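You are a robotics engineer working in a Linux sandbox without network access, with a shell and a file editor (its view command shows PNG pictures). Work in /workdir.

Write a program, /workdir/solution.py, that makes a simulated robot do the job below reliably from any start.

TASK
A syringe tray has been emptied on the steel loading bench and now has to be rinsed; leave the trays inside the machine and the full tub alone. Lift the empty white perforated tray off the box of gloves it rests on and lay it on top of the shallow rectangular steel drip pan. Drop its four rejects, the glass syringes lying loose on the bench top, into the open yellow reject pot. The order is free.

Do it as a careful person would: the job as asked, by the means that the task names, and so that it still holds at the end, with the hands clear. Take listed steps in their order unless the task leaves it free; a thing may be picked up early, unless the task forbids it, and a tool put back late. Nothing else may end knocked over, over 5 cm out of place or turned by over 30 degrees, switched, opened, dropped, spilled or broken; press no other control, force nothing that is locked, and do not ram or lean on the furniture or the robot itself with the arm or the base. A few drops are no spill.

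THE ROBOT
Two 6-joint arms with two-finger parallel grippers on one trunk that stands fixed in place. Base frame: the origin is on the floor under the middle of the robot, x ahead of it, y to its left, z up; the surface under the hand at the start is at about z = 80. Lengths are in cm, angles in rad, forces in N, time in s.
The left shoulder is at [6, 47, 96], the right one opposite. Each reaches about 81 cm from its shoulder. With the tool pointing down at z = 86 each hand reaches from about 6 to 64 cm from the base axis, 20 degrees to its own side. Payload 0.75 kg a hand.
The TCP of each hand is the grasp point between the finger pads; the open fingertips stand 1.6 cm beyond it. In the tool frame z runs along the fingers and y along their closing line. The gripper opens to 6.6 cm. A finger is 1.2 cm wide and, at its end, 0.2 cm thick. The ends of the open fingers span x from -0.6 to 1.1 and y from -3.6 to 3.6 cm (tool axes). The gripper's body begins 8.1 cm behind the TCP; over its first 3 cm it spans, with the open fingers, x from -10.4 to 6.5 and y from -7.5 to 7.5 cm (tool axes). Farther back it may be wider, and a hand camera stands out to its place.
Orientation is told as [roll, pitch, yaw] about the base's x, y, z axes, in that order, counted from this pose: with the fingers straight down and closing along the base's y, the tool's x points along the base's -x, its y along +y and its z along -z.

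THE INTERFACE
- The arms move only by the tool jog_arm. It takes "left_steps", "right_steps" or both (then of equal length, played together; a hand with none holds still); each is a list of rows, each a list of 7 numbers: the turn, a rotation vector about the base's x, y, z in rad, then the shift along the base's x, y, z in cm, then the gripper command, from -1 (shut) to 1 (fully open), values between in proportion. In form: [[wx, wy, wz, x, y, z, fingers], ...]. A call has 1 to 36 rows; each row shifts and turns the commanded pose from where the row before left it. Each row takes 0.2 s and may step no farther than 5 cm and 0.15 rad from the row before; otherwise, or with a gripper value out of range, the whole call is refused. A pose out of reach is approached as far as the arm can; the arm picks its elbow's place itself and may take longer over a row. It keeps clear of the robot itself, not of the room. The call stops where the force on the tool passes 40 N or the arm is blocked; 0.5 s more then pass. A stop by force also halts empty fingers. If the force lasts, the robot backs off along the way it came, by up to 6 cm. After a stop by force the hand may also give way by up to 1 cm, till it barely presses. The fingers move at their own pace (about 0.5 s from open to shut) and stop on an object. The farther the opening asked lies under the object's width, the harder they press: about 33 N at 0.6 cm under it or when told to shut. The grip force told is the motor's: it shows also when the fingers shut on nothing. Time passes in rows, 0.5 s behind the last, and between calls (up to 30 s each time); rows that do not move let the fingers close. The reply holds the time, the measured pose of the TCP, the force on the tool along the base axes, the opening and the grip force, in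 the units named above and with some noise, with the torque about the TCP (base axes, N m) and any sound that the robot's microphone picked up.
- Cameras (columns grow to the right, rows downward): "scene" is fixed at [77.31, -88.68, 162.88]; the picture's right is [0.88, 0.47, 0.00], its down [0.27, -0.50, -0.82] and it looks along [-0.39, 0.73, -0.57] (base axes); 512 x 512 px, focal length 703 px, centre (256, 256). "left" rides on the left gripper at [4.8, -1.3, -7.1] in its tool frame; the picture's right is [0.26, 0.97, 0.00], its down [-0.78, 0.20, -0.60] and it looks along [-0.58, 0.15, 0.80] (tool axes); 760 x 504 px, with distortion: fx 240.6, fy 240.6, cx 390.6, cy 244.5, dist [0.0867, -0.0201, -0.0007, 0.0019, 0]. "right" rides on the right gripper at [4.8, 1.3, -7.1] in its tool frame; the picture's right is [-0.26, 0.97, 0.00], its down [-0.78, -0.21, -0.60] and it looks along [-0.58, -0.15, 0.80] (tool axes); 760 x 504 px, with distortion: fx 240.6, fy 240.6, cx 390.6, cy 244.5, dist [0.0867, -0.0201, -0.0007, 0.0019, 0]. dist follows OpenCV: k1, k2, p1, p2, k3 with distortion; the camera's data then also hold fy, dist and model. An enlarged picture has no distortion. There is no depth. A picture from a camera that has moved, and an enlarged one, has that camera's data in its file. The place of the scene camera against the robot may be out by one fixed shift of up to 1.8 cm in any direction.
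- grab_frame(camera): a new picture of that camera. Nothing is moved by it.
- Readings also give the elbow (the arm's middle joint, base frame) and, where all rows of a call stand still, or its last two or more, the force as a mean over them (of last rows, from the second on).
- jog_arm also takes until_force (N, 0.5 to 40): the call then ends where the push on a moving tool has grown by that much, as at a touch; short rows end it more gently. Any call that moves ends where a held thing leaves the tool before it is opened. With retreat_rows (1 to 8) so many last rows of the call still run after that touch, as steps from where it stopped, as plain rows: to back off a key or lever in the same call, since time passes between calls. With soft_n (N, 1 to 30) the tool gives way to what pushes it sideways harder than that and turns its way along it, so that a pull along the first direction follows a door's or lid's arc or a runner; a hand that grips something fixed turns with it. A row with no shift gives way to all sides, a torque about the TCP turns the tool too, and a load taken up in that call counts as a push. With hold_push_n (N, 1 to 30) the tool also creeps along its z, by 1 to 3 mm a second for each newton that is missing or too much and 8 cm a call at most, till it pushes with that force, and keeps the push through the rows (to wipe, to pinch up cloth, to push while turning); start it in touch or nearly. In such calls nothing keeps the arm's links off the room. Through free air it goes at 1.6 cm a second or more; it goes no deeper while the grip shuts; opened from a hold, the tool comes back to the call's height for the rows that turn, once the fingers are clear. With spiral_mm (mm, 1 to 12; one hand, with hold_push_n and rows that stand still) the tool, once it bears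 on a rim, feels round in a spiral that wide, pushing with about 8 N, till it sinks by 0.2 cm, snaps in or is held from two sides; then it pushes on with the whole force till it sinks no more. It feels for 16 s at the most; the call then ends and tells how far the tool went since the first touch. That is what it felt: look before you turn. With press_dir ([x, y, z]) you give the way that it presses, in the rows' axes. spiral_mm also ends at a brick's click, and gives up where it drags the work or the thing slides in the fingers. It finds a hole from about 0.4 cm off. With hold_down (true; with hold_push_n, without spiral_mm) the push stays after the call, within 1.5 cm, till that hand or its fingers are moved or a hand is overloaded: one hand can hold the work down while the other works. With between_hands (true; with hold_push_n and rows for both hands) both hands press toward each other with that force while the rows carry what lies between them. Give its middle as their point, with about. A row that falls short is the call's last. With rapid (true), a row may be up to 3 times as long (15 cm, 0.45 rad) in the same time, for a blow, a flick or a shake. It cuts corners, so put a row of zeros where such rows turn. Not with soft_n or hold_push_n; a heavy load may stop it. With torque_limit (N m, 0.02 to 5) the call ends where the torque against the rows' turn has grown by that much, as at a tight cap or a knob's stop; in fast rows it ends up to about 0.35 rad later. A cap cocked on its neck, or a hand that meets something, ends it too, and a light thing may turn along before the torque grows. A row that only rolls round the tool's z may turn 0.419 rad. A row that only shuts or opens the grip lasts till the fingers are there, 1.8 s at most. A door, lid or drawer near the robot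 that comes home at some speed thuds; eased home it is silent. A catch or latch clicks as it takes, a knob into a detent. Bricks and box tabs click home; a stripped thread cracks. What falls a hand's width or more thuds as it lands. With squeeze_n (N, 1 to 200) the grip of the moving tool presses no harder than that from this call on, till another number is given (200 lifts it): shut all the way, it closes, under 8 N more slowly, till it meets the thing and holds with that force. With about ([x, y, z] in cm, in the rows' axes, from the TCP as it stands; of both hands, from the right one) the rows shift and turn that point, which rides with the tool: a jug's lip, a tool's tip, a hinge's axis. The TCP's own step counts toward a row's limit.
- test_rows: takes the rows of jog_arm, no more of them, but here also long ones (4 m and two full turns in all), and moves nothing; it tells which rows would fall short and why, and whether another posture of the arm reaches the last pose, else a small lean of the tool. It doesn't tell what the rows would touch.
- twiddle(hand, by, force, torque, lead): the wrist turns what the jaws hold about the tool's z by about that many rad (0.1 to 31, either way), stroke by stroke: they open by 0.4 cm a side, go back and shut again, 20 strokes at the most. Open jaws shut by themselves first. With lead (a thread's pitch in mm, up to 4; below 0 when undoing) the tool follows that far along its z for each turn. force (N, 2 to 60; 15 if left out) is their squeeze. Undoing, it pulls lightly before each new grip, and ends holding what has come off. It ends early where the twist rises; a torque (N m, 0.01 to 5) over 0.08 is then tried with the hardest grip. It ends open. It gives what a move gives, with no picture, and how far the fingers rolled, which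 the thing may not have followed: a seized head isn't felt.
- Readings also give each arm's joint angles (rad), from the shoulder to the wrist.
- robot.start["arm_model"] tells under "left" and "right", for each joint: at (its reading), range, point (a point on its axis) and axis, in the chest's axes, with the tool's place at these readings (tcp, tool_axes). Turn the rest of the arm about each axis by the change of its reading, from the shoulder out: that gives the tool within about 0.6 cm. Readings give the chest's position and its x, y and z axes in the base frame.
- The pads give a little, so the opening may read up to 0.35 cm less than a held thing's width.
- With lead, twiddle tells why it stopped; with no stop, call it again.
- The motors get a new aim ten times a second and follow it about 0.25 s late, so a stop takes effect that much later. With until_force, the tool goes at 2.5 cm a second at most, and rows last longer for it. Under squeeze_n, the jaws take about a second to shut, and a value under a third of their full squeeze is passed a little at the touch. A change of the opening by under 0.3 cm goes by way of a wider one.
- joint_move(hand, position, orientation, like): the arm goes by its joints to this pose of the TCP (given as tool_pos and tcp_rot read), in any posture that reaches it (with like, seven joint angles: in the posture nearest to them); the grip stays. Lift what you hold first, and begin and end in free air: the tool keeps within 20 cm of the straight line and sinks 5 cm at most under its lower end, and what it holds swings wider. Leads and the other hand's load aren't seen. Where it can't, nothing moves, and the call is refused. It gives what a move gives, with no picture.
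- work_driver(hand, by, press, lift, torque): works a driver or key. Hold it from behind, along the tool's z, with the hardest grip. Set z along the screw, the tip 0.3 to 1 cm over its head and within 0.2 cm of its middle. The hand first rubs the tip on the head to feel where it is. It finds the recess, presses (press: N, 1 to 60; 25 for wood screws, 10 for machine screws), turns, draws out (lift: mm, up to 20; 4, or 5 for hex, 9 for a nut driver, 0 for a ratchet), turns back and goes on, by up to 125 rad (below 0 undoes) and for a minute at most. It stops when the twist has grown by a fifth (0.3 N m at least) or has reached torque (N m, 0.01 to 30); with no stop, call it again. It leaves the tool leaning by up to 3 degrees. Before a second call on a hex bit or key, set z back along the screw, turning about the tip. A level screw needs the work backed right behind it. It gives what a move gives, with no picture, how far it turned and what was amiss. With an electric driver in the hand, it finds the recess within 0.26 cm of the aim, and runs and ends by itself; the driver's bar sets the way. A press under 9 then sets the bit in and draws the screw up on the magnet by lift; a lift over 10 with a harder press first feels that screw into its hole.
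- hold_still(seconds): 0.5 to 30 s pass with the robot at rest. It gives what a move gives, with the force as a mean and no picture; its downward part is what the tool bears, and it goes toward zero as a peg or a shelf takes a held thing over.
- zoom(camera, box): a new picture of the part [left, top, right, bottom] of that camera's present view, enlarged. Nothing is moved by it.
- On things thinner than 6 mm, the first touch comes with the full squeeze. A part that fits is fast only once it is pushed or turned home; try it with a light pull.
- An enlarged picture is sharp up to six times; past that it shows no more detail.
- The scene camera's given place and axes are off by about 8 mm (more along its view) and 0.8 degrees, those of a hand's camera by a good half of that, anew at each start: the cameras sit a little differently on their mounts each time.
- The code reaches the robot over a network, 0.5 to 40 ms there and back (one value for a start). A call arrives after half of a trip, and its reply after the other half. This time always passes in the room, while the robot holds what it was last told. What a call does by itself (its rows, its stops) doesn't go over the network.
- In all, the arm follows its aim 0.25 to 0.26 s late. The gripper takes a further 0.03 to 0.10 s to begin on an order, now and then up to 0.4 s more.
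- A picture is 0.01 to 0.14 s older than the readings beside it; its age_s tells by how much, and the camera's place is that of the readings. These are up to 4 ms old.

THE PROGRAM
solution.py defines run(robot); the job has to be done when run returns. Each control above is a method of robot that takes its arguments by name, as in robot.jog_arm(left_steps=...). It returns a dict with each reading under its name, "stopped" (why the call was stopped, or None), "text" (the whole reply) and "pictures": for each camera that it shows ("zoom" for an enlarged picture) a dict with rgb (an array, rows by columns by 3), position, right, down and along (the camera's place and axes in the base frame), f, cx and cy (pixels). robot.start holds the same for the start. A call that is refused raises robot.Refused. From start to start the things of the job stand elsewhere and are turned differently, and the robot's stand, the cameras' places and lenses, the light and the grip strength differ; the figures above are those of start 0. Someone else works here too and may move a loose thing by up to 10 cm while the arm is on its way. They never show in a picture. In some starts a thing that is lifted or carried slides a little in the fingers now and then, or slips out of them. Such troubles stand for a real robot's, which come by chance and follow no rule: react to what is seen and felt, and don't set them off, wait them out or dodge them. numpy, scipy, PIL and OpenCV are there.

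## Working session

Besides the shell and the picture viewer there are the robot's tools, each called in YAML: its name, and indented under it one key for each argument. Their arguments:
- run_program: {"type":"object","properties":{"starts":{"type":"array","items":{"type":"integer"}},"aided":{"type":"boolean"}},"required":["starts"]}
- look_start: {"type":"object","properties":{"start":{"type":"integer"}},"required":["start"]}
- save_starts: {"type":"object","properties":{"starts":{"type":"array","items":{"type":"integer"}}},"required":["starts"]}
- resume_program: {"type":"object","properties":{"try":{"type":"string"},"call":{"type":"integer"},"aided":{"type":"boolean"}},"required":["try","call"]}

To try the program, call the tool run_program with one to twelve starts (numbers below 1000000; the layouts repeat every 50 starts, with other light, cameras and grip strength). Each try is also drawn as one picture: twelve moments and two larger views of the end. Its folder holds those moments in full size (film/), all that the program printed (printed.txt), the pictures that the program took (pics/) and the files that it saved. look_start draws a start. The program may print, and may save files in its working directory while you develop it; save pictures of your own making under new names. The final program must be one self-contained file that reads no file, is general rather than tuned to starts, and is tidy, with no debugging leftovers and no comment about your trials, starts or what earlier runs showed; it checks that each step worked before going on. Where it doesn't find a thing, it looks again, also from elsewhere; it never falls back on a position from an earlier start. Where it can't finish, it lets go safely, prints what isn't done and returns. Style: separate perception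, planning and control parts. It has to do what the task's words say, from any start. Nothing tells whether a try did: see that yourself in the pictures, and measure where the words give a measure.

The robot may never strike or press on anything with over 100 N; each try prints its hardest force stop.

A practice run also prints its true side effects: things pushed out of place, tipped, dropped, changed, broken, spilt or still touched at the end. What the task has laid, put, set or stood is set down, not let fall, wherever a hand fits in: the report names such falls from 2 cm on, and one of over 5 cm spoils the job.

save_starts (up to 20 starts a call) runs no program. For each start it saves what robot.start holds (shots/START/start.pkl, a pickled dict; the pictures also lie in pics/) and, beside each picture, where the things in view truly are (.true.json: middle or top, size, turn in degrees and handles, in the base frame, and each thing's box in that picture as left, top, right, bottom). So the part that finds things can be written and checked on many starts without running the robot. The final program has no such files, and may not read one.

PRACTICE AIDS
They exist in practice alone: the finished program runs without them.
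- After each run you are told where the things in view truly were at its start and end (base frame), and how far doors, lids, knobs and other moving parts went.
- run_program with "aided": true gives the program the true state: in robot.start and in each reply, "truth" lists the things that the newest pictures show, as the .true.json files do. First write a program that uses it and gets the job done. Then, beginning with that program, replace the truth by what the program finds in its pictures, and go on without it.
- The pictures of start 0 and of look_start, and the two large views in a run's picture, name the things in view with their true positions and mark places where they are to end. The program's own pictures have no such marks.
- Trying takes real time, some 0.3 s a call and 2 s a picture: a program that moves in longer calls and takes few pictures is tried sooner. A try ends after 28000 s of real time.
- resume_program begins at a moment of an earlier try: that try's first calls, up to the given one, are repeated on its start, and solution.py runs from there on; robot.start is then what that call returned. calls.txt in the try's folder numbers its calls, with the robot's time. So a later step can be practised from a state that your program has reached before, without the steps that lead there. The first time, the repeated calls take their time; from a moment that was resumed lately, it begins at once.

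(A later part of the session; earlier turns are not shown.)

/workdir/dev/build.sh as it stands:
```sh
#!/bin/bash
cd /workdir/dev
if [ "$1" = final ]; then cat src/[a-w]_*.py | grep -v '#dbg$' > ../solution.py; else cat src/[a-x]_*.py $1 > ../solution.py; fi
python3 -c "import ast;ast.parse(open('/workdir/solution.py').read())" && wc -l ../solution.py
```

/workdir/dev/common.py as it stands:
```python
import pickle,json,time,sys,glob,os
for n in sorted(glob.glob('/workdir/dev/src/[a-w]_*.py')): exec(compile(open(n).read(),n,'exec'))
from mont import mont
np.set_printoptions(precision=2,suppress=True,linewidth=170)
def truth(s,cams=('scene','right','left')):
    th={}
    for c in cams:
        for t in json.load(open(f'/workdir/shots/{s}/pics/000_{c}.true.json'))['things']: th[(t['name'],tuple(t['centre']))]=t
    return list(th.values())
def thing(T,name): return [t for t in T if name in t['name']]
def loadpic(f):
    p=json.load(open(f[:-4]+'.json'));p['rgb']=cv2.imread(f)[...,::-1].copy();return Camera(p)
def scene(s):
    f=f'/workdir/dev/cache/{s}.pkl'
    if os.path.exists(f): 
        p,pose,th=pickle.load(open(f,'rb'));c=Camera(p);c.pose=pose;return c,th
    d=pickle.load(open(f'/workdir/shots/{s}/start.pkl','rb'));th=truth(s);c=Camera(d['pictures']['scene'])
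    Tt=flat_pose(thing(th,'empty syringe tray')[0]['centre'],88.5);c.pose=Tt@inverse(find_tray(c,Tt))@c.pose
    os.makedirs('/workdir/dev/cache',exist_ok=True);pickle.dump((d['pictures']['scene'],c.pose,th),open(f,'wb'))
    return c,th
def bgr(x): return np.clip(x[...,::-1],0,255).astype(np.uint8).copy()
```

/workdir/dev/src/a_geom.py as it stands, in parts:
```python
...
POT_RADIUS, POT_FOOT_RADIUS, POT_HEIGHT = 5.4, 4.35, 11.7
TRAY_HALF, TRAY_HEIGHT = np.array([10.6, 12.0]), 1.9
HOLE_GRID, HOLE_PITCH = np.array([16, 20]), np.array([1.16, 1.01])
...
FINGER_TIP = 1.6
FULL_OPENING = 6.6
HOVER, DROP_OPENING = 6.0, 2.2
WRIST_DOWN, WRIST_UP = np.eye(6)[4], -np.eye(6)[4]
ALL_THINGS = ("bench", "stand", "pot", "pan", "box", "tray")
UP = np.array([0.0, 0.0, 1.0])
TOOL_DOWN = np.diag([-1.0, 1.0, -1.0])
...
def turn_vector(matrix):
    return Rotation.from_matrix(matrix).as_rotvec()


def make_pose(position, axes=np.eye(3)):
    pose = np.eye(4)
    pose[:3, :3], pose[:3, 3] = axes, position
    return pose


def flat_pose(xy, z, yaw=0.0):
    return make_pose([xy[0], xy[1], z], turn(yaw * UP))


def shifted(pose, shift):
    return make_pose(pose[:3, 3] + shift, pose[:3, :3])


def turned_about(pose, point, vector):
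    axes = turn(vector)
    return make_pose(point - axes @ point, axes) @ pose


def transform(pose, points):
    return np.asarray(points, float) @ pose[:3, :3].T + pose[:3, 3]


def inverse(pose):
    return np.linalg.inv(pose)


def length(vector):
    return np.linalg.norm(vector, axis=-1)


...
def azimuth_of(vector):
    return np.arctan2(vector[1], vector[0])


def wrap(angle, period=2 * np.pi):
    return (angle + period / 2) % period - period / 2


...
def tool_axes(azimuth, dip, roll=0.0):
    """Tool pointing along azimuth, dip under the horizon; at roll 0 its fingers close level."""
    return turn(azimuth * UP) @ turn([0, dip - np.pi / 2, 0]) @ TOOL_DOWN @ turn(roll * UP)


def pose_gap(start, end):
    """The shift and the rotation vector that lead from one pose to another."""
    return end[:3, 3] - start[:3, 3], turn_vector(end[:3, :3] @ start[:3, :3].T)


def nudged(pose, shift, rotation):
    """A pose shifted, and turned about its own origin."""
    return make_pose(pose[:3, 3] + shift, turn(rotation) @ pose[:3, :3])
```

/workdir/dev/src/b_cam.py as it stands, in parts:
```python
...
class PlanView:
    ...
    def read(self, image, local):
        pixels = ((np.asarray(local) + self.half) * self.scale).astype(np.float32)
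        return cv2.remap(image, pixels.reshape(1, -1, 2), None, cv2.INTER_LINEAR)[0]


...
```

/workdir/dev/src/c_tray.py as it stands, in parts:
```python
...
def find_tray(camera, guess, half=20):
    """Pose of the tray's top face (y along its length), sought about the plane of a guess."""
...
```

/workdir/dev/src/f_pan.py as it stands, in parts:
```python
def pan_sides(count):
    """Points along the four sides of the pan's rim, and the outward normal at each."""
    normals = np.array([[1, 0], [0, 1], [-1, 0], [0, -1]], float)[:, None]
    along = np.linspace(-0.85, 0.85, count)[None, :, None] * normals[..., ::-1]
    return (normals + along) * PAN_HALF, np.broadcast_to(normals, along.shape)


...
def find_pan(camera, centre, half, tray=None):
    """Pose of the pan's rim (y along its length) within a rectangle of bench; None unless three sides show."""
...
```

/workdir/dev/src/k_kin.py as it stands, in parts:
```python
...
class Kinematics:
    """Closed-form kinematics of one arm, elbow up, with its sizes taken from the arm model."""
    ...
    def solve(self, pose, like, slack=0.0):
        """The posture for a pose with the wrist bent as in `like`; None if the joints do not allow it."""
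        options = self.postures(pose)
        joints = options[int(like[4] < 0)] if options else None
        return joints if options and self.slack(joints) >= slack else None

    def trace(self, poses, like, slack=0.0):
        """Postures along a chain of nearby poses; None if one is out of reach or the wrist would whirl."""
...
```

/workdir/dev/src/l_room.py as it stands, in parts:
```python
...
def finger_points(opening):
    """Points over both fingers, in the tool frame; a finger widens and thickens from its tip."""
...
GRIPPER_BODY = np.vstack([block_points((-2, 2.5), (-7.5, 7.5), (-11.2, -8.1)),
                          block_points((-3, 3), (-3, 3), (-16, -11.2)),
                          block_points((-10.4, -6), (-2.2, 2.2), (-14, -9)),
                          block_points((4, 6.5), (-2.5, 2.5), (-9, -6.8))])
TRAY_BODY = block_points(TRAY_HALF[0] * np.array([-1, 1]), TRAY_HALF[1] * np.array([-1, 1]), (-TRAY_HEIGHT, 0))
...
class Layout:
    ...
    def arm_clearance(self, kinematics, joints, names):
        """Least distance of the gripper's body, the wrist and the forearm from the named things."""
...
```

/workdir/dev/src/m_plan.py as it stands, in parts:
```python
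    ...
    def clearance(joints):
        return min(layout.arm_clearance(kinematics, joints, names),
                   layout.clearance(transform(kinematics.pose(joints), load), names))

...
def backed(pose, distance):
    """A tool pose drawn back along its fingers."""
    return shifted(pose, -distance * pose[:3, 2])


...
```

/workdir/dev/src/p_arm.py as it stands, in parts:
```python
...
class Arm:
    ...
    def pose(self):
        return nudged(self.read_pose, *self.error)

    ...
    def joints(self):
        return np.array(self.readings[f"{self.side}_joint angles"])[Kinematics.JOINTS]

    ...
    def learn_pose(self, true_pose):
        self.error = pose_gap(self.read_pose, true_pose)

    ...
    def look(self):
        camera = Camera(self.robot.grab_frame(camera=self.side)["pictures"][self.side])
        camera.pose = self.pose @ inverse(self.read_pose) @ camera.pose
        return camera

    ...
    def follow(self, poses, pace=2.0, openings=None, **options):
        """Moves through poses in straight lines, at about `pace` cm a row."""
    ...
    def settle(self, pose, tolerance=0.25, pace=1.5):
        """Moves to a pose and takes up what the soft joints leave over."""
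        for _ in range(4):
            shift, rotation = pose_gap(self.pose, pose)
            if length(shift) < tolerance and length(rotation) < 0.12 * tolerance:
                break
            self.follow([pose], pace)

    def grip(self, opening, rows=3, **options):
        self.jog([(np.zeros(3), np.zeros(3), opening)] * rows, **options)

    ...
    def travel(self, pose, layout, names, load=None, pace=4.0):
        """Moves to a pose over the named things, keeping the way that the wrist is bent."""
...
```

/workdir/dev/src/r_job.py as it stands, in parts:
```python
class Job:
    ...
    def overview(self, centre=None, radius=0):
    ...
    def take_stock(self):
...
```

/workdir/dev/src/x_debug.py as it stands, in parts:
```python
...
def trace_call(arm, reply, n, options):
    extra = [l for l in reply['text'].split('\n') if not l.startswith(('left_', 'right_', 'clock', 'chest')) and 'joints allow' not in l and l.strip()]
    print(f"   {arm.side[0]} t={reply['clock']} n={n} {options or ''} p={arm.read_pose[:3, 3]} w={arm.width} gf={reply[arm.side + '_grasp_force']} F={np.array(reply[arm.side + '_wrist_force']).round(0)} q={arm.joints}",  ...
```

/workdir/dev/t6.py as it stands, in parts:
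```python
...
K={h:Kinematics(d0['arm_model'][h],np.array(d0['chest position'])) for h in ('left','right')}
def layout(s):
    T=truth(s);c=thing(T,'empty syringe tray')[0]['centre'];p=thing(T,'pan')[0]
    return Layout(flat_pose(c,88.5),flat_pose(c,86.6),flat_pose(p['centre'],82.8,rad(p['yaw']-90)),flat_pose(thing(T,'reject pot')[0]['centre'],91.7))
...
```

```bash
cd /workdir; cut -c1-200 runs/009_start2/printed.txt | head -90
```

```text
layout [52.86 22.79 88.5 ] [47.31 -5.11 82.8 ] [32.   15.18 91.7 ]
   l t=4.8 n=10  p=[ 25.4   55.25 115.3 ] w=6.58 gf=0.2 F=[10.  5.  9.] q=[-0.4  -0.44  1.69 -0.01  1.89 -0.4 ] 
   r t=6.5 n=6  p=[ 26.02  -9.91 103.15] w=6.6 gf=0.0 F=[10. 18.  6.] q=[1.04 0.26 1.33 0.07 1.62 1.04] 
      syr [ 25.98 -14.79] 181 0.052 0.46
      syr [25.84 -9.73] 182 0.047 0.43
      syr [25.63 -4.73] 182 0.046 0.42
      syr [ 26.15 -19.97] 181 0.047 0.49
pot in survey [30.39 13.91 91.11]
grasp (np.float64(0.17921574710693441), (3.141592653589793, np.float64(0.0), np.float64(0.0), np.float64(0.0)), 3.2)
   r t=12.8 n=14  p=[ 26.28 -20.31  88.1 ] w=3.23 gf=0.1 F=[ 8. 12. -3.] q=[0.92 0.1  2.08 0.01 0.96 0.89] 
      syr [ 25.73 -14.01] 183 0.046 0.47
      syr [ 25.74 -18.93] 182 0.039 0.49
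   r t=15.1 n=5  p=[ 26.54 -18.84  84.75] w=3.23 gf=0.2 F=[2. 2. 6.] q=[ 0.94  0.19  2.1  -0.    0.82  0.9 ] 
   r t=16.0 n=2  p=[ 26.1  -19.23  83.28] w=3.23 gf=0.0 F=[-4. -9.  3.] q=[0.94 0.23 2.1  0.01 0.83 0.91] 
   r t=16.9 n=2  p=[ 26.27 -18.94  83.47] w=3.23 gf=0.1 F=[ -7. -11.   0.] q=[0.94 0.23 2.09 0.01 0.83 0.91] 
      syr [ 25.96 -18.74] 182 0.046 0.45
      syr [ 25.6  -13.77] 182 0.024 0.64
   r t=18.4 n=2  p=[ 26.51 -18.67  82.66] w=3.23 gf=0.1 F=[-5. -9.  2.] q=[ 0.95  0.26  2.09 -0.01  0.8   0.91] 
   r t=19.7 n=4 {'hold_push_n': 3} p=[ 26.56 -18.59  82.17] w=3.23 gf=0.1 F=[-3. -6.  4.] q=[ 0.95  0.27  2.08 -0.01  0.78  0.91] 
   r t=21.3 n=4 {'hold_push_n': 3} p=[ 26.56 -18.49  81.77] w=1.61 gf=0.0 F=[-3. -3.  5.] q=[ 0.95  0.28  2.08 -0.    0.77  0.91] 
   r t=23.6 n=6 {'squeeze_n': 15} p=[ 26.62 -18.46  81.73] w=0.67 gf=18.0 F=[-1. -1.  4.] q=[ 0.95  0.28  2.08 -0.01  0.77  0.91] 
   r t=25.4 n=6  p=[ 26.34 -18.89  86.4 ] w=0.67 gf=17.4 F=[ -0.  -1. -10.] q=[ 0.95  0.18  2.03 -0.    0.95  0.91] 
drop (np.float64(0.15), (np.float64(1.1748042811209016), np.float64(0.7330382858376184), np.float64(0.5)))
   r t=29.8 n=17  p=[ 30.46  10.9  102.05] w=0.67 gf=17.9 F=[ -7. -17.  -2.] q=[ 1.16  0.45  1.28  0.08  0.57 -0.08] 
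pot [31.77 14.6  90.97]
   r t=31.7 n=6  p=[31.59 14.16 97.12] w=0.67 gf=18.3 F=[ -7. -16.   1.] q=[ 1.17  0.61  1.18  0.01  0.51 -0.02] 
pot [31.71 14.72 91.26]
   r t=33.2 n=4  p=[31.7  14.36 93.03] w=0.67 gf=18.1 F=[3. 4. 5.] q=[ 1.18  0.66  1.24 -0.01  0.39  0.01] 
   r t=34.1 n=2  p=[31.58 14.18 92.59] w=0.67 gf=17.5 F=[-1. -6.  3.] q=[ 1.18  0.66  1.25 -0.    0.39  0.  ] 
   r t=35.7 n=4  p=[31.47 14.18 92.48] w=2.16 gf=0.0 F=[-1. -3.  3.] q=[ 1.18  0.66  1.25  0.01  0.39 -0.01] 
   r t=37.4 n=6  p=[30.01 10.37 98.96] w=2.16 gf=0.1 F=[ 8. 21. -2.] q=[ 1.17  0.46  1.36  0.01  0.52 -0.01] 
   r t=42.1 n=20  p=[ 25.71  -9.93 104.7 ] w=6.6 gf=0.0 F=[-0. -0. -9.] q=[1.06 0.26 1.28 0.04 1.68 1.06] 
      syr [ 25.97 -14.87] 182 0.049 0.5
      syr [25.82 -9.82] 181 0.046 0.43
      syr [25.71 -4.82] 182 0.046 0.43
pot in survey [30.66 14.   91.12]
grasp (np.float64(0.19473780902725923), (3.141592653589793, np.float64(0.0), np.float64(0.0), np.float64(0.0)), 3.2)
   r t=47.8 n=13  p=[ 26.44 -15.39  88.3 ] w=3.17 gf=0.2 F=[ 8. 14. -3.] q=[0.99 0.21 1.92 0.01 1.01 0.96] 
      syr [25.67 -9.07] 183 0.045 0.45
      syr [ 25.81 -14.02] 182 0.042 0.51
   r t=49.8 n=5  p=[ 26.5  -13.8   84.85] w=3.17 gf=0.0 F=[ 0. -0.  5.] q=[ 1.02  0.29  1.93 -0.01  0.88  0.98] 
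   r t=50.8 n=2  p=[ 26.07 -14.19  83.41] w=3.17 gf=0.1 F=[-5. -9.  3.] q=[1.02 0.33 1.93 0.   0.89 0.97] 
   r t=51.7 n=2  p=[ 26.35 -14.05  83.51] w=3.17 gf=0.1 F=[ -8. -12.   1.] q=[ 1.02  0.34  1.92 -0.    0.9   0.98] 
      syr [ 25.88 -13.73] 182 0.045 0.48
      syr [25.67 -8.82] 182 0.022 0.59
   r t=53.4 n=2  p=[ 26.53 -13.81  82.56] w=3.17 gf=0.0 F=[-4. -7.  4.] q=[ 1.02  0.36  1.92 -0.    0.87  0.98] 
   r t=54.7 n=4 {'hold_push_n': 3} p=[ 26.63 -13.66  82.15] w=3.17 gf=0.0 F=[-2. -2.  5.] q=[ 1.02  0.37  1.91 -0.    0.85  0.98] 
   r t=56.5 n=4 {'hold_push_n': 3} p=[ 26.68 -13.48  81.68] w=1.58 gf=0.1 F=[1. 0. 7.] q=[1.02 0.38 1.92 0.   0.83 0.98] 
   r t=58.8 n=6 {'squeeze_n': 15} p=[ 26.7  -13.58  81.65] w=0.67 gf=26.1 F=[-4. -6.  5.] q=[1.02 0.38 1.92 0.   0.83 0.98] 
   r t=60.6 n=6  p=[ 26.33 -14.15  85.96] w=0.67 gf=26.4 F=[  0.  -0. -10.] q=[1.02 0.3  1.87 0.   1.   0.98] 
drop (np.float64(0.15), (np.float64(1.1748042811209016), np.float64(0.7330382858376184), np.float64(0.5)))
   r t=65.2 n=18  p=[ 30.52  10.96 102.33] w=0.67 gf=26.7 F=[ -7. -18.  -3.] q=[ 1.15  0.46  1.27  0.09  0.59 -0.09] 
pot [31.77 14.59 90.96]
   r t=67.1 n=6  p=[31.45 14.   96.89] w=0.67 gf=26.4 F=[ -8. -20.   0.] q=[ 1.18  0.61  1.19  0.01  0.5  -0.01] 
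pot [31.69 14.77 91.26]
   r t=68.6 n=4  p=[31.67 14.52 93.36] w=0.67 gf=26.8 F=[2. 4. 6.] q=[ 1.18  0.66  1.23  0.    0.39 -0.01] 
   r t=69.5 n=2  p=[31.54 14.16 92.59] w=0.67 gf=25.9 F=[3. 4. 5.] q=[1.18 0.66 1.25 0.   0.39 0.01] 
   r t=71.1 n=4  p=[31.62 14.12 92.53] w=2.18 gf=0.1 F=[-0. -3.  3.] q=[ 1.18  0.66  1.25 -0.01  0.39  0.01] 
   r t=72.8 n=6  p=[29.99 10.34 98.62] w=2.18 gf=0.1 F=[10. 20. -2.] q=[ 1.17  0.46  1.36  0.01  0.51 -0.01] 
   r t=77.5 n=20  p=[ 25.83  -9.93 104.94] w=6.57 gf=0.0 F=[-0.  1. -8.] q=[1.06 0.26 1.26 0.03 1.69 1.06] 
      syr [25.83 -9.88] 181 0.048 0.43
      syr [25.72 -4.86] 182 0.045 0.41
pot in survey [30.67 13.72 91.31]
grasp (np.float64(0.20873160069113755), (3.141592653589793, np.float64(0.0), np.float64(0.0), np.float64(0.0)), 3.2)
   r t=84.8 n=12  p=[ 26.34 -10.19  89.66] w=3.2 gf=0.0 F=[2. 2. 6.] q=[1.06 0.29 1.74 0.01 1.07 1.04] 
      syr [25.66 -4.14] 183 0.04 0.44
      syr [25.8  -9.09] 182 0.043 0.42
   r t=87.1 n=6  p=[26.28 -9.43 83.22] w=3.2 gf=0.0 F=[-5. -9.  4.] q=[1.08 0.45 1.74 0.   0.96 1.05] 
   r t=88.0 n=2  p=[26.3  -9.1  83.42] w=3.2 gf=0.1 F=[ -6. -14.   0.] q=[ 1.08  0.45  1.73 -0.    0.97  1.05] 
      syr [26.02 -8.74] 183 0.047 0.42
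   r t=89.5 n=2  p=[26.36 -8.78 82.49] w=3.2 gf=0.1 F=[ -8. -12.   3.] q=[1.08 0.48 1.72 0.   0.95 1.03] 
   r t=90.8 n=4 {'hold_push_n': 3} p=[26.46 -8.63 81.94] w=3.2 gf=0.1 F=[-4. -7.  4.] q=[1.08 0.49 1.72 0.   0.94 1.03] 
   r t=92.8 n=4 {'hold_push_n': 3} p=[26.51 -8.51 81.7 ] w=1.63 gf=1.5 F=[-4. -6. 11.] q=[1.08 0.49 1.72 0.   0.93 1.02] 
   r t=95.4 n=6 {'squeeze_n': 15} p=[26.66 -8.64 81.7 ] w=0.68 gf=24.4 F=[-2. -8. 13.] q=[ 1.08  0.49  1.72 -0.    0.93  1.02] 
   r t=97.1 n=6  p=[26.4  -8.98 85.39] w=0.67 gf=25.1 F=[ 0. -1. -9.] q=[1.08 0.44 1.67 0.   1.07 1.02] 
drop (np.float64(0.15), (np.float64(1.1748042811209016), np.float64(0.7330382858376184), np.float64(0.5)))
   r t=101.9 n=19  p=[ 30.38  11.02 102.65] w=0.67 gf=24.9 F=[ -8. -19.  -3.] q=[ 1.16  0.45  1.27  0.1   0.59 -0.09] 
pot [31.81 14.62 90.93]
   r t=103.8 n=6  p=[31.65 14.18 97.1 ] w=0.67 gf=25.1 F=[ -5. -13.   1.] q=[ 1.17  0.62  1.18  0.    0.51 -0.01] 
pot [31.76 14.8  91.28]
   r t=105.3 n=4  p=[31.7  14.44 93.18] w=0.67 gf=25.4 F=[2. 4. 6.] q=[ 1.18  0.67  1.23  0.01  0.4  -0.01] 
   r t=106.3 n=2  p=[31.68 14.16 92.46] w=0.67 gf=25.4 F=[2. 5. 6.] q=[ 1.18  0.67  1.24 -0.01  0.39  0.01] 
   r t=108.3 n=4  p=[31.57 14.15 92.37] w=2.15 gf=0.0 F=[-0. -1.  1.] q=[ 1.18  0.67  1.25  0.01  0.4  -0.01] 
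   r t=110.0 n=6  p=[30.21 10.37 98.89] w=2.15 gf=0.1 F=[10. 19. -1.] q=[ 1.17  0.46  1.36 -0.    0.51  0.  ] 
   r t=114.8 n=20  p=[ 25.56 -10.16 104.84] w=6.56 gf=0.0 F=[-2.  1. -8.] q=[1.07 0.24 1.29 0.04 1.67 1.06] 
      syr [25.71 -4.85] 182 0.048 0.41
pot in survey [30.61 13.88 91.21]
grasp (np.float64(0.21655938642105102), (3.141592653589793, np.float64(0.0), np.float64(0.0), np.float64(0.0)), 3.2)
   r t=121.1 n=10  p=[26.36 -5.05 89.15] w=3.17 gf=0.0 F=[2. 3. 6.] q=[1.12 0.44 1.52 0.01 1.14 1.08] 
      syr [25.92 -4.07] 182 0.037 0.39
```

View /workdir/runs/009_start2/film.png

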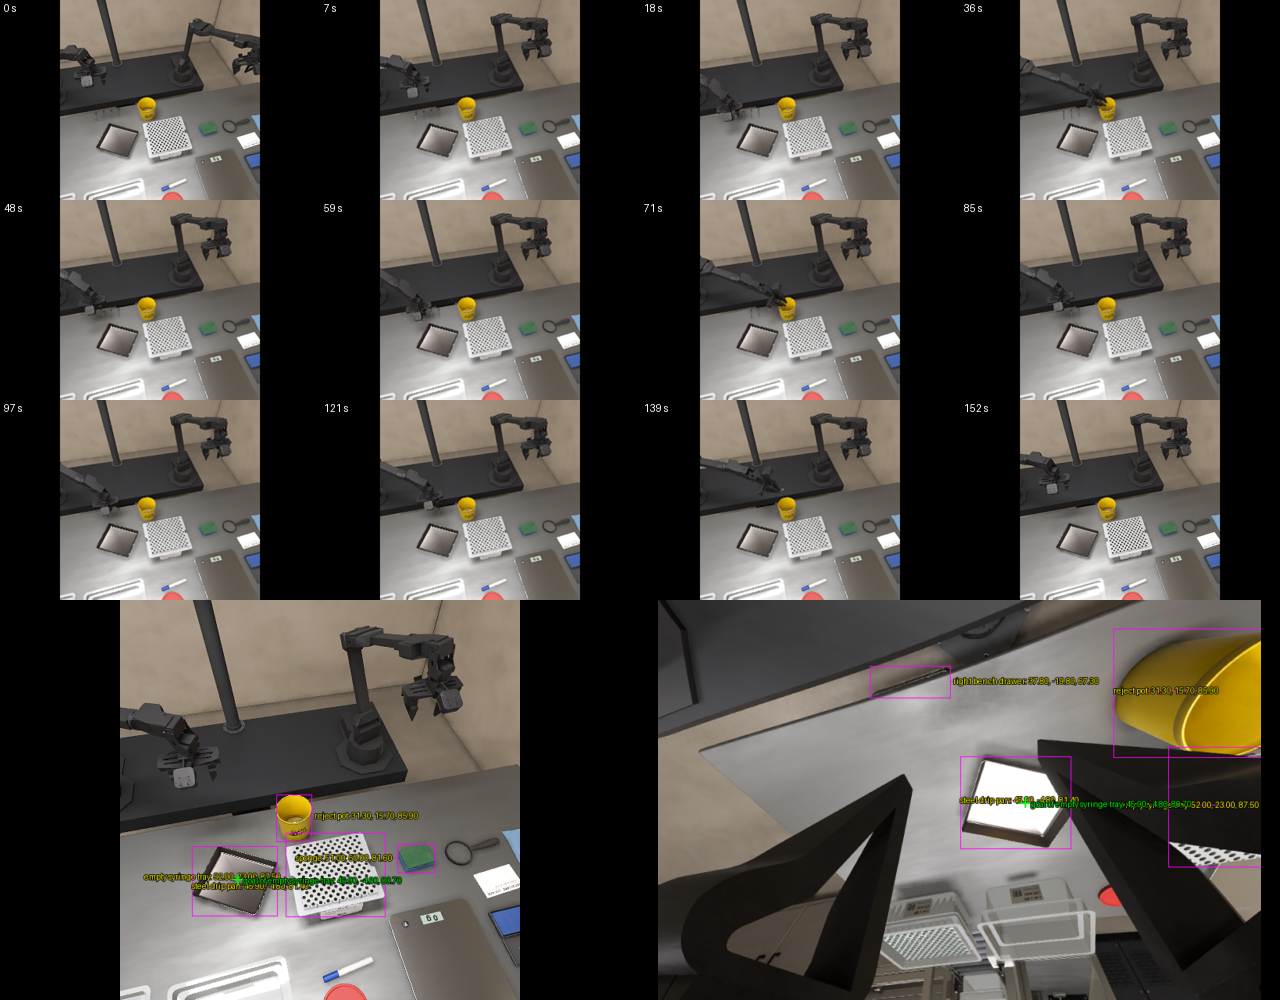

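```bash
cd /workdir/dev; cat > src/n_trayplan.py <<'E'
def tray_grasp(tray, side, dip=0.0, back=0.0, up=0.0):
    """Tool pose that pinches the tray's near corner on a hand's own side, or one back and up from it."""
    sign = 1 if side == "left" else -1
    corner = np.r_[TRAY_HALF * [-1, sign], 0]
    inward = -corner / length(corner)
    place = corner + (PINCH_DEPTH - FINGER_TIP - back) * inward + (up - TRAY_HEIGHT / 2) * UP
    return tray @ make_pose(place, tool_axes(azimuth_of(inward), dip, -sign * np.pi / 2))


def laying_poses(pan, side, rest):
    """Tool poses that lay the tray at rest: far edge on the pan's rim, near edge let down, fingers drawn out."""
    flat = tray_grasp(rest, side)
    inward, across = flat[:3, 2], np.cross(UP, flat[:3, 2])
    rim = transform(pan, np.c_[pan_sides(25)[0].reshape(-1, 2), np.zeros(100)])
    rim = rim[np.all(np.abs(transform(inverse(rest), rim)[:, :2]) < TRAY_HALF - TRAY_FLANGE + 0.3, axis=1)]
    touch = turned_about(flat, rim[np.argmax(rim @ inward)], LAYING_TILT * across)
    # The block's corner rides down on the lower finger, which pitches about it as the grip opens.
    heel = transform(flat, [0, 0, FINGER_TIP - PINCH_DEPTH + length(TRAY_FLANGE)]) - TRAY_HEIGHT / 2 * UP
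    release = shifted(turned_about(shifted(flat, (FULL_OPENING - TRAY_HEIGHT) / 2 * UP), heel, RELEASE_DIP * across), -0.3 * UP)
    return touch, release, shifted(release, -7 * inward + 1.2 * UP)


def plan_laying(kinematics, layout, side):
    """The cost and the resting pose of the best way for an arm to lay the tray on the pan; None if it has none."""
    names, options = ("pot", "box", "stand"), []
    for yaw, offset in itertools.product(np.radians(np.arange(-60, 61, 4)), (0, 0.8, 1.6)):
        rest = flat_pose(layout.pan[:3, 3], layout.pan[2, 3] + TRAY_HEIGHT, yaw)
        rest = shifted(rest, -offset * tray_grasp(rest, side)[:3, 2])
        touch, release, clear = laying_poses(layout.pan, side, rest)
        chain = kinematics.trace([shifted(touch, 10 * UP), touch, release, clear], WRIST_UP, 0.03)
        gap = layout.clearance(transform(release, finger_points(FULL_OPENING)), ("pan", "box"))
        if chain is None or gap < 0.5:
            continue
        outline = transform(rest, TRAY_BODY)
        room = min(layout.arm_clearance(kinematics, joints, names) for joints in chain[1:])
        margin = layout.clearance(outline, ("pot", "box"))
        cramp = max(max(0, 0.35 + joints[4]) + max(0, joints[2] - 2.5) for joints in chain)
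        # The tubs stand behind the pan, so the less the tray juts out that way the better.
        jut = outline[:, 0].max() - layout.pan[0, 3] - TRAY_HALF[0]
        skew = abs(wrap(yaw - azimuth_of(layout.pan[:3, 0]), np.pi / 2))
        if room > 1 and margin > 0.2:
            options.append((0.5 * offset + 0.25 * jut + skew + max(0, 4 - room) + max(0, 2 - margin)
                            + 2 * max(0, 1.4 - gap) + 5 * cramp, rest))
    return min(options, key=lambda option: option[0], default=None)


E
python3 - <<'E'
s=open('/workdir/dev/src/a_geom.py').read()
s=s.replace("TRAY_HALF, TRAY_HEIGHT = np.array([10.6, 12.0]), 1.9","TRAY_HALF, TRAY_FLANGE, TRAY_HEIGHT = np.array([10.6, 12.0]), np.array([1.17, 1.75]), 1.9")
s=s.replace("WRIST_DOWN,","PINCH_DEPTH, PINCH_DIP = 5.5, np.radians(12)\nLAYING_TILT, RELEASE_DIP = np.radians(11), np.radians(26)\nWRIST_DOWN,")
open('/workdir/dev/src/a_geom.py','w').write(s)
E
cat > t10.py <<'E'
from t6 import *
for s in range(40):
    Ly=layout(s);o=[]
    for h in ('left','right'):
        t=time.time();p=plan_laying(K[h],Ly,h)
        if p is None:o.append('none'.ljust(95));continue
        rest=p[1];P=laying_poses(Ly.pan,h,rest);q=K[h].trace(P,WRIST_UP);out=transform(rest,TRAY_BODY)
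        o.append('c %.1f yaw %3d skew %3d off %.1f room %4.1f marg %4.1f gap %.1f tub %4.1f bend %5.2f fold %.2f lowz %.1f'%(p[0],np.degrees(azimuth_of(rest[:3,0])),np.degrees(wrap(azimuth_of(rest[:3,0])-azimuth_of(Ly.pan[:3,0]),np.pi/2)),length(rest[:2,3]-Ly.pan[:2,3]),min(Ly.arm_clearance(K[h],x,('pot','box','stand')) for x in q),Ly.clearance(out,('pot','box')),Ly.clearance(transform(P[1],finger_points(6.6)),['pan']),Ly.box[0,3]+20-out[:,0].max(),max(x[4] for x in q),q[1][2],min(transform(p,GRIPPER_BODY)[:,2].min() for p in P)))
    print('%2d'%s,' | '.join(o))
print(time.time()-t)
E
python3 t10.py
```

```text
 0 none                                                                                            | c 1.9 yaw  19 skew  39 off 0.8 room 12.3 marg 13.0 gap 1.6 tub 13.4 bend -0.92 fold 2.34 lowz 81.5
 1 c 5.0 yaw   8 skew  -6 off 0.8 room  1.2 marg 15.9 gap 0.7 tub 16.4 bend -0.51 fold 1.48 lowz 81.5 | c 1.6 yaw  36 skew  21 off 0.0 room 18.4 marg 14.1 gap 1.4 tub 12.4 bend -1.13 fold 2.09 lowz 81.5
 2 none                                                                                            | c 1.5 yaw   4 skew  34 off 0.8 room  7.5 marg  4.8 gap 1.5 tub 15.2 bend -0.74 fold 2.34 lowz 81.5
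 3 c 1.3 yaw  15 skew -31 off 0.0 room  9.5 marg 20.2 gap 2.1 tub  3.3 bend -0.37 fold 1.17 lowz 81.5 | c 1.0 yaw   0 skew  42 off 0.8 room 17.3 marg 23.3 gap 1.7 tub  6.7 bend -0.66 fold 2.04 lowz 81.5
 4 c 1.7 yaw  36 skew  28 off 0.0 room  5.6 marg  8.5 gap 1.6 tub  1.2 bend -0.76 fold 1.07 lowz 81.5 | c 1.1 yaw  -4 skew -11 off 1.6 room 15.2 marg 12.8 gap 1.3 tub  6.5 bend -0.57 fold 2.01 lowz 81.5
 5 none                                                                                            | c 1.4 yaw  19 skew  13 off 0.8 room 19.8 marg 16.3 gap 1.5 tub  5.6 bend -0.98 fold 2.07 lowz 81.5
 6 c 1.8 yaw  31 skew  21 off 0.8 room  5.3 marg 10.5 gap 1.8 tub  7.9 bend -0.83 fold 0.90 lowz 81.5 | c 1.3 yaw  -4 skew -13 off 1.6 room 11.2 marg 15.0 gap 1.6 tub 12.2 bend -0.76 fold 2.33 lowz 81.5
 7 none                                                                                            | c 2.1 yaw  19 skew -31 off 1.6 room 11.7 marg  8.6 gap 1.8 tub 14.0 bend -0.90 fold 2.35 lowz 81.5
 8 c 1.7 yaw  12 skew  43 off 0.8 room  3.8 marg 18.0 gap 1.6 tub 11.8 bend -0.52 fold 1.20 lowz 81.5 | c 1.3 yaw  12 skew  43 off 0.0 room 12.7 marg 18.5 gap 2.3 tub 11.1 bend -0.95 fold 2.38 lowz 81.5
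 9 c 2.7 yaw  19 skew -41 off 0.8 room  3.1 marg 13.5 gap 1.7 tub  8.6 bend -0.62 fold 1.49 lowz 81.5 | c 1.0 yaw   0 skew  28 off 0.0 room  9.8 marg 16.8 gap 1.9 tub 11.4 bend -0.77 fold 2.36 lowz 81.5
10 none                                                                                            | c 1.3 yaw  19 skew  22 off 0.0 room 14.4 marg 13.8 gap 1.5 tub 11.2 bend -0.83 fold 2.20 lowz 81.5
11 c 2.8 yaw  15 skew  32 off 0.0 room  2.5 marg 15.3 gap 1.9 tub 15.7 bend -0.60 fold 1.75 lowz 81.5 | c 1.6 yaw  15 skew  32 off 0.8 room 13.6 marg 16.1 gap 1.4 tub 16.0 bend -0.81 fold 2.24 lowz 81.5
12 c 1.4 yaw  12 skew -33 off 0.8 room  4.6 marg 21.2 gap 1.4 tub  8.3 bend -0.37 fold 1.35 lowz 81.5 | c 0.8 yaw   0 skew  45 off 0.0 room 14.7 marg 22.5 gap 2.3 tub  9.9 bend -0.70 fold 2.16 lowz 81.5
13 none                                                                                            | c 0.5 yaw   0 skew  29 off 0.0 room 13.0 marg  4.4 gap 1.9 tub  7.2 bend -0.41 fold 1.78 lowz 81.5
14 none                                                                                            | c 1.3 yaw   0 skew  39 off 0.8 room  5.3 marg  6.0 gap 1.6 tub 16.6 bend -0.70 fold 2.31 lowz 81.5
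15 none                                                                                            | c 1.1 yaw   0 skew  21 off 1.6 room  6.6 marg  2.9 gap 1.4 tub 15.3 bend -0.68 fold 2.27 lowz 81.5
16 none                                                                                            | c 0.6 yaw   0 skew  31 off 0.0 room 13.8 marg  2.4 gap 2.1 tub  6.1 bend -0.45 fold 1.84 lowz 81.5
17 none                                                                                            | c 1.5 yaw   8 skew  20 off 1.6 room 17.3 marg  9.1 gap 1.3 tub  4.3 bend -0.73 fold 2.07 lowz 81.5
18 none                                                                                            | c 1.1 yaw   4 skew  22 off 1.6 room 12.8 marg  6.6 gap 1.5 tub  8.7 bend -0.60 fold 2.07 lowz 81.5
19 c 2.8 yaw  52 skew -29 off 0.0 room  3.1 marg  7.8 gap 1.9 tub  4.7 bend -1.22 fold 0.81 lowz 81.5 | c 1.5 yaw  12 skew  20 off 1.6 room 15.0 marg 11.0 gap 1.4 tub  8.6 bend -0.75 fold 2.17 lowz 81.5
20 none                                                                                            | c 1.6 yaw -15 skew -15 off 1.6 room  3.8 marg  3.3 gap 1.7 tub 10.1 bend -0.66 fold 2.08 lowz 81.5
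21 none                                                                                            | c 0.9 yaw   0 skew -11 off 1.6 room 14.8 marg  2.5 gap 1.3 tub  3.0 bend -0.40 fold 1.73 lowz 81.5
22 none                                                                                            | c 1.5 yaw  15 skew -41 off 0.0 room 12.0 marg  6.4 gap 2.2 tub 12.7 bend -0.89 fold 2.35 lowz 81.5
23 none                                                                                            | c 1.5 yaw  24 skew  27 off 0.0 room 11.7 marg 10.5 gap 1.8 tub 15.1 bend -0.92 fold 2.33 lowz 81.5
24 c 4.0 yaw  43 skew  38 off 0.0 room  2.1 marg  9.6 gap 2.2 tub  2.2 bend -1.03 fold 0.91 lowz 81.5 | c 1.2 yaw  -8 skew -13 off 1.6 room  9.7 marg 10.3 gap 1.5 tub  7.2 bend -0.68 fold 2.26 lowz 81.5
25 c 2.4 yaw  28 skew -18 off 0.8 room  3.2 marg 16.4 gap 2.0 tub  4.6 bend -0.71 fold 0.83 lowz 81.5 | c 1.0 yaw   0 skew  43 off 0.8 room 15.6 marg 14.8 gap 1.6 tub  8.7 bend -0.72 fold 2.14 lowz 81.5
26 c 4.2 yaw -31 skew  -7 off 1.6 room  1.8 marg 17.1 gap 1.5 tub  1.8 bend -0.67 fold 0.97 lowz 81.5 | c 0.4 yaw   0 skew  24 off 0.0 room 13.7 marg 15.6 gap 1.6 tub  6.3 bend -0.77 fold 2.26 lowz 81.5
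27 c 3.7 yaw -19 skew -38 off 0.8 room  2.2 marg 14.6 gap 1.6 tub  2.3 bend -0.49 fold 1.02 lowz 81.5 | c 0.6 yaw   0 skew -18 off 0.8 room 17.8 marg 13.4 gap 1.4 tub  6.0 bend -0.67 fold 2.03 lowz 81.5
28 none                                                                                            | c 1.0 yaw   0 skew  28 off 1.6 room 13.3 marg  4.6 gap 1.9 tub  6.8 bend -0.50 fold 1.93 lowz 81.5
29 none                                                                                            | c 2.4 yaw  -4 skew -10 off 1.6 room 14.5 marg  1.2 gap 1.1 tub  2.4 bend -0.47 fold 1.88 lowz 81.5
30 c 4.1 yaw  40 skew -20 off 0.0 room  1.6 marg  4.9 gap 1.4 tub  6.5 bend -0.94 fold 1.44 lowz 81.5 | c 1.1 yaw   4 skew  33 off 0.8 room 10.8 marg  8.1 gap 1.4 tub 11.4 bend -0.67 fold 2.21 lowz 81.5
31 c 1.9 yaw  24 skew  28 off 1.6 room  6.2 marg 14.4 gap 1.6 tub  0.2 bend -0.53 fold 0.94 lowz 81.5 | c 0.9 yaw   4 skew   8 off 1.6 room 21.6 marg 19.2 gap 1.5 tub  2.9 bend -0.69 fold 1.88 lowz 81.5
32 c 2.7 yaw  12 skew  23 off 0.8 room  2.6 marg 17.1 gap 2.0 tub 13.0 bend -0.54 fold 1.55 lowz 81.5 | c 1.8 yaw  19 skew  31 off 0.8 room 14.2 marg 17.3 gap 1.4 tub 11.4 bend -0.94 fold 2.28 lowz 81.5
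33 none                                                                                            | c 1.7 yaw  -8 skew -13 off 1.6 room  4.2 marg  9.1 gap 1.5 tub 13.3 bend -0.74 fold 2.36 lowz 81.5
34 c 4.1 yaw -56 skew -27 off 0.0 room  1.6 marg 17.6 gap 1.8 tub  9.1 bend -1.13 fold 0.84 lowz 81.5 | c 1.4 yaw  12 skew  40 off 0.0 room 11.8 marg 14.1 gap 2.3 tub 12.1 bend -0.85 fold 2.35 lowz 81.5
35 c 1.3 yaw  15 skew -30 off 0.0 room  4.0 marg 18.4 gap 2.0 tub 11.7 bend -0.52 fold 1.53 lowz 81.5 | c 1.2 yaw   4 skew -42 off 0.8 room 12.4 marg 18.6 gap 1.5 tub 14.3 bend -0.76 fold 2.28 lowz 81.5
36 c 4.4 yaw -48 skew -23 off 0.0 room  1.4 marg 14.0 gap 1.6 tub  7.1 bend -0.95 fold 0.80 lowz 81.5 | c 1.2 yaw  12 skew  36 off 0.0 room 13.6 marg 10.8 gap 2.3 tub 10.2 bend -0.89 fold 2.33 lowz 81.5
37 none                                                                                            | c 0.7 yaw   0 skew  11 off 1.6 room 12.1 marg  9.7 gap 1.9 tub  8.6 bend -0.69 fold 2.23 lowz 81.5
38 c 3.2 yaw  15 skew -22 off 1.6 room  2.4 marg 16.8 gap 1.5 tub 11.6 bend -0.61 fold 1.70 lowz 81.5 | c 1.0 yaw  12 skew -26 off 0.0 room 13.0 marg 18.2 gap 1.4 tub 10.8 bend -0.80 fold 2.28 lowz 81.5
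39 none                                                                                            | c 1.3 yaw  15 skew -29 off 0.0 room 11.2 marg 12.6 gap 1.6 tub 13.6 bend -0.84 fold 2.34 lowz 81.5
0.3104288578033447
```

```bash
cd /workdir/dev; python3 - <<'E'
s=open('src/p_arm.py').read()
s=s.rstrip('\n')+'''

    def bend_wrist(self, pose, like):
        """Moves through free air to a pose, with the wrist bent the way that `like` has it."""
        goal = np.zeros(7)
        goal[Kinematics.JOINTS] = self.kinematics.solve(pose, like, -0.1)
        angles = Rotation.from_matrix(pose[:3, :3] @ TOOL_DOWN).as_euler("xyz")
        reply = self.robot.joint_move(hand=self.side, position=pose[:3, 3].tolist(), orientation=angles.tolist(), like=goal.tolist())
        self.readings.update(reply)
        trace_call(self, reply, 0, "joint_move")  #dbg


'''
open('src/p_arm.py','w').write(s)
E
cat > e5.py <<'E'


def show(tag,T):
    print('  ',tag,None if T is None else (T[:3,3],np.degrees(turn_vector(T[:3,:3])).round(1)))
class Job2(Job):
    def see_tray(self,guess):
        T=find_tray(self.overview(guess[:3,3],20),guess);show('scene tray',T);return T
    def pinch(self,arm,tray,dip,names):
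        arm.opening=FULL_OPENING
        for i,(pitch,back,up) in enumerate(((25,8,8),(12,8,3))):
            P=tray_grasp(tray,arm.side,np.radians(pitch),back,up)
            if i==0: arm.travel(P,self.layout,names)
            else: arm.follow([P])
            seen=find_tray(arm.look(),tray);show('hand tray',seen)
            if seen is not None:
                arm.learn_pose(tray@inverse(seen)@arm.pose);print('   err',arm.error[0],np.degrees(arm.error[1]))
        arm.settle(tray_grasp(tray,arm.side,dip,7.5),.4)
        arm.follow([tray_grasp(tray,arm.side,dip,3)],1.2)
        arm.settle(tray_grasp(tray,arm.side,dip),.3,1)
        arm.look()
        arm.grip(0,4,squeeze_n=200)
    def run(self):
        self.take_stock();L,R=self.left,self.right;Ly=self.layout
        R.travel(make_pose([35,-35,115],tool_axes(np.radians(30),np.radians(60))),Ly,ALL_THINGS)
        R.bend_wrist(make_pose([38,-25,115],tool_axes(np.radians(45),np.radians(5),np.pi/2)),WRIST_UP)
        L.travel(make_pose([35,35,115],tool_axes(np.radians(-30),np.radians(60))),Ly,ALL_THINGS)
        L.bend_wrist(make_pose([38,30,115],tool_axes(np.radians(-45),np.radians(5),-np.pi/2)),WRIST_UP)
        tray=self.see_tray(Ly.tray)
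        self.pinch(L,tray,PINCH_DIP,ALL_THINGS)
        self.see_tray(tray)
        L.follow([tray_grasp(shifted(tray,4*UP),'left',PINCH_DIP),tray_grasp(shifted(tray,8*UP),'left'),tray_grasp(shifted(tray,15*UP),'left')],1.2)
        T=self.see_tray(shifted(tray,15*UP))
        L.learn_pose(tray_grasp(T,'left'));print('   err',L.error[0],np.degrees(L.error[1]))
        hand=flat_pose([50,3],104)
        L.follow([tray_grasp(hand,'left')],2)
        T=self.see_tray(hand)
        Ly.tray=T
        self.pinch(R,T,0,ALL_THINGS)
        self.see_tray(T)
        L.grip(FULL_OPENING,4)
        self.see_tray(T)
        L.follow([backed(L.pose,8)],1.5)
        L.follow([make_pose([35,35,112],L.pose[:3,:3])],4)
        T=self.see_tray(T)
        pan=find_pan(self.overview(Ly.pan[:3,3],24),Ly.pan[:3,3],(12,12),T);show('pan',pan)
        if pan is not None: Ly.pan=pan
        rest=plan_laying(R.kinematics,Ly,'right')[1];show('rest',rest)
        touch,release,clear=laying_poses(Ly.pan,'right',rest)
        hold=inverse(tray_grasp(np.eye(4),'right'))
        R.learn_pose(tray_grasp(T,'right'))
        R.travel(shifted(touch,10*UP),Ly,('pot','box','pan'),transform(hold,TRAY_BODY),2.5)
        for h in (4,1.5,.2):
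            T=self.see_tray(R.pose@hold);R.learn_pose(tray_grasp(T,'right'));print('   err',R.error[0],np.degrees(R.error[1]))
            R.follow([shifted(touch,h*UP)],1)
        T=self.see_tray(R.pose@hold);R.learn_pose(tray_grasp(T,'right'));show('aim',touch@hold)
        d,a=pose_gap(touch,release)
        for k in range(3):
            sh=np.arange(3*k+1,3*k+4)/9
            R.follow([nudged(touch,s*d,s*a) for s in sh],.6,[TRAY_HEIGHT+s*(FULL_OPENING-TRAY_HEIGHT) for s in sh])
            T=self.see_tray(T);R.look()
        R.settle(release,.3);T=self.see_tray(T)
        R.follow([clear],.8);T=self.see_tray(T)
        R.follow([shifted(clear,15*UP)],3);T=self.see_tray(T)
def run(robot):
    Job2(robot).run()
E
./build.sh e5.py
```

```text
1018 ../solution.py
```

run_program:
  starts: [2]

```text
start 2: the program crashed; ended at 55 s after 28 calls; force stops 0; side effects: tray bench is still touched; picture: runs/010_start2/film.png
truly, at the start (base frame, cm): empty syringe tray middle [52.0, 23.0, 87.5], turned -90.0 degrees; steel drip pan middle [45.9, -4.8, 81.4], turned 60.0 degrees; sound sample syringe middle [25.9, -3.0, 80.5], turned -90.0 degrees; reject pot middle [31.3, 15.6, 85.9], turned 94.0 degrees; sound sample syringe middle [25.9, -8.0, 80.5], turned -90.0 degrees; sound sample syringe middle [25.9, -13.0, 80.5], turned -90.0 degrees; cracked sample syringe middle [25.9, -18.0, 80.5], turned -90.0 degrees; tip cap middle [22.5, -8.0, 80.4], turned -90.0 degrees; tip cap middle [22.5, -13.0, 80.4], turned -90.0 degrees; tip cap middle [22.5, -3.0, 80.4], turned -90.0 degrees; tip cap middle [22.5, -18.0, 80.4], turned -90.0 degrees; magnifying glass middle [51.5, 69.5, 80.9], turned -85.0 degrees; sponge middle [51.0, 50.0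, 81.6]; batch card middle [63.0, 72.0, 80.0], turned -86.0 degrees; wiping cloth middle [57.8, 91.8, 80.1]
truly, at the end (base frame, cm): empty syringe tray middle [48.8, 3.0, 104.8], turned -91.0 degrees; steel drip pan middle [45.9, -4.8, 81.4], turned 60.0 degrees; reject pot middle [31.3, 15.6, 85.9], turned 94.0 degrees; cracked sample syringe middle [25.9, -18.0, 80.5], turned -90.0 degrees; box of nitrile gloves middle [52.0, 23.0, 83.3], turned 0.0 degrees; tip cap middle [22.5, -18.0, 80.4], turned -90.0 degrees; marker cap middle [77.2, 16.3, 80.8], turned 8.0 degrees; felt marker middle [76.5, 21.6, 80.8], turned 8.0 degrees
truly, parts that move: tare button slides from 0 (shut) to 2 (open) mm: -0 at the start, -0 to -0 on the way, -0 at the end; right bench drawer slides from 0 (shut) to 340 (open) mm: 0 at the start, 0 to 0 on the way, 0 at the end
6 33.62 88.38] w=2.33 gf=32.9 F=[-6.  2.  4.] q=[-0.01  0.43  2.48 -0.8  -1.24  1.75] 
   scene tray (array([52.97, 22.73, 88.49]), array([0.4, 0. , 0.6]))
   l t=34.0 n=17  p=[ 45.15  33.67 101.26] w=1.66 gf=32.5 F=[ -2.   1. -14.] q=[-0.02  0.04  2.48 -0.89 -1.13  2.07] 
   scene tray (array([ 53.45,  22.87, 100.44]), array([1.9, 2.1, 1. ]))
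   err [ 0.09 -1.84 -1.17] [ 2.87  0.53 -4.09]
   l t=37.1 n=12  p=[ 41.91  13.99 105.16] w=1.66 gf=33.0 F=[-11.  11.  -1.] q=[ 0.72  0.07  2.3  -0.07 -0.86  1.63] 
   scene tray (array([ 49.74,   2.91, 105.57]), array([ 0.4, -2.9, -0.3]))
   r t=45.2 n=36  p=[ 42.54 -24.08 115.99] w=6.6 gf=0.1 F=[-8. -7. -5.] q=[ 0.67 -0.37  2.21  1.01 -0.27  0.51] 
   r t=51.9 n=31  p=[ 35.83 -12.52 111.9 ] w=6.6 gf=0.0 F=[ -7. -10.  -5.] q=[ 0.88 -0.26  2.07  2.86 -0.16 -1.31] 
   hand tray (array([ 50.09,   3.16, 107.56]), array([ 1.2, -5.3,  1.4]))
   err [-0.61  0.24 -1.2 ] [-0.76  2.34 -1.7 ]
   r t=53.6 n=5  p=[ 36.62 -11.93 108.96] w=6.6 gf=0.2 F=[0. 2. 8.] q=[ 0.84 -0.17  2.26  3.04  0.38 -1.54] 
   hand tray (array([ 50.52,   1.95, 106.03]), array([ 0.1, -4.3, -4.2]))
   err [-0.37  0.23 -1.38] [-0.69  3.65  2.25]
   r t=54.5 n=6  p=[ 36.69 -11.97 108.81] w=6.6 gf=0.0 F=[0. 2. 8.] q=[ 0.84 -0.17  2.27  3.05  0.39 -1.55] ['right hand out of reach, approached as far as the arm can: row 1 (row 1: joint 4 at its end (1 is at the shoulder); short by 0.6 cm and 0.035 rad)']
Traceback (most recent call last):
  File "solution.py", line 1018, in run
    Job2(robot).run()
    ~~~~~~~~~~~~~~~^^
  File "solution.py", line 991, in run
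    self.pinch(R,T,0,ALL_THINGS)
    ~~~~~~~~~~^^^^^^^^^^^^^^^^^^
  File "solution.py", line 970, in pinch
    arm.settle(tray_grasp(tray,arm.side,dip,7.5),.4)
    ~~~~~~~~~~^^^^^^^^^^^^^^^^^^^^^^^^^^^^^^^^^^^^^^
  File "solution.py", line 830, in settle
    self.follow([pose], pace)
    ~~~~~~~~~~~^^^^^^^^^^^^^^
  File "solution.py", line 822, in follow
    self.jog(moves + [(np.zeros(3), np.zeros(3), moves[-1][2])], **options)
    ~~~~~~~~^^^^^^^^^^^^^^^^^^^^^^^^^^^^^^^^^^^^^^^^^^^^^^^^^^^^^^^^^^^^^^^
  File "solution.py", line 812, in jog
    raise Setback(f"the {self.side} arm was held up: {reply['stopped'] or 'out of reach'}")
<run_path>.Setback: the right arm was held up: out of reach
```

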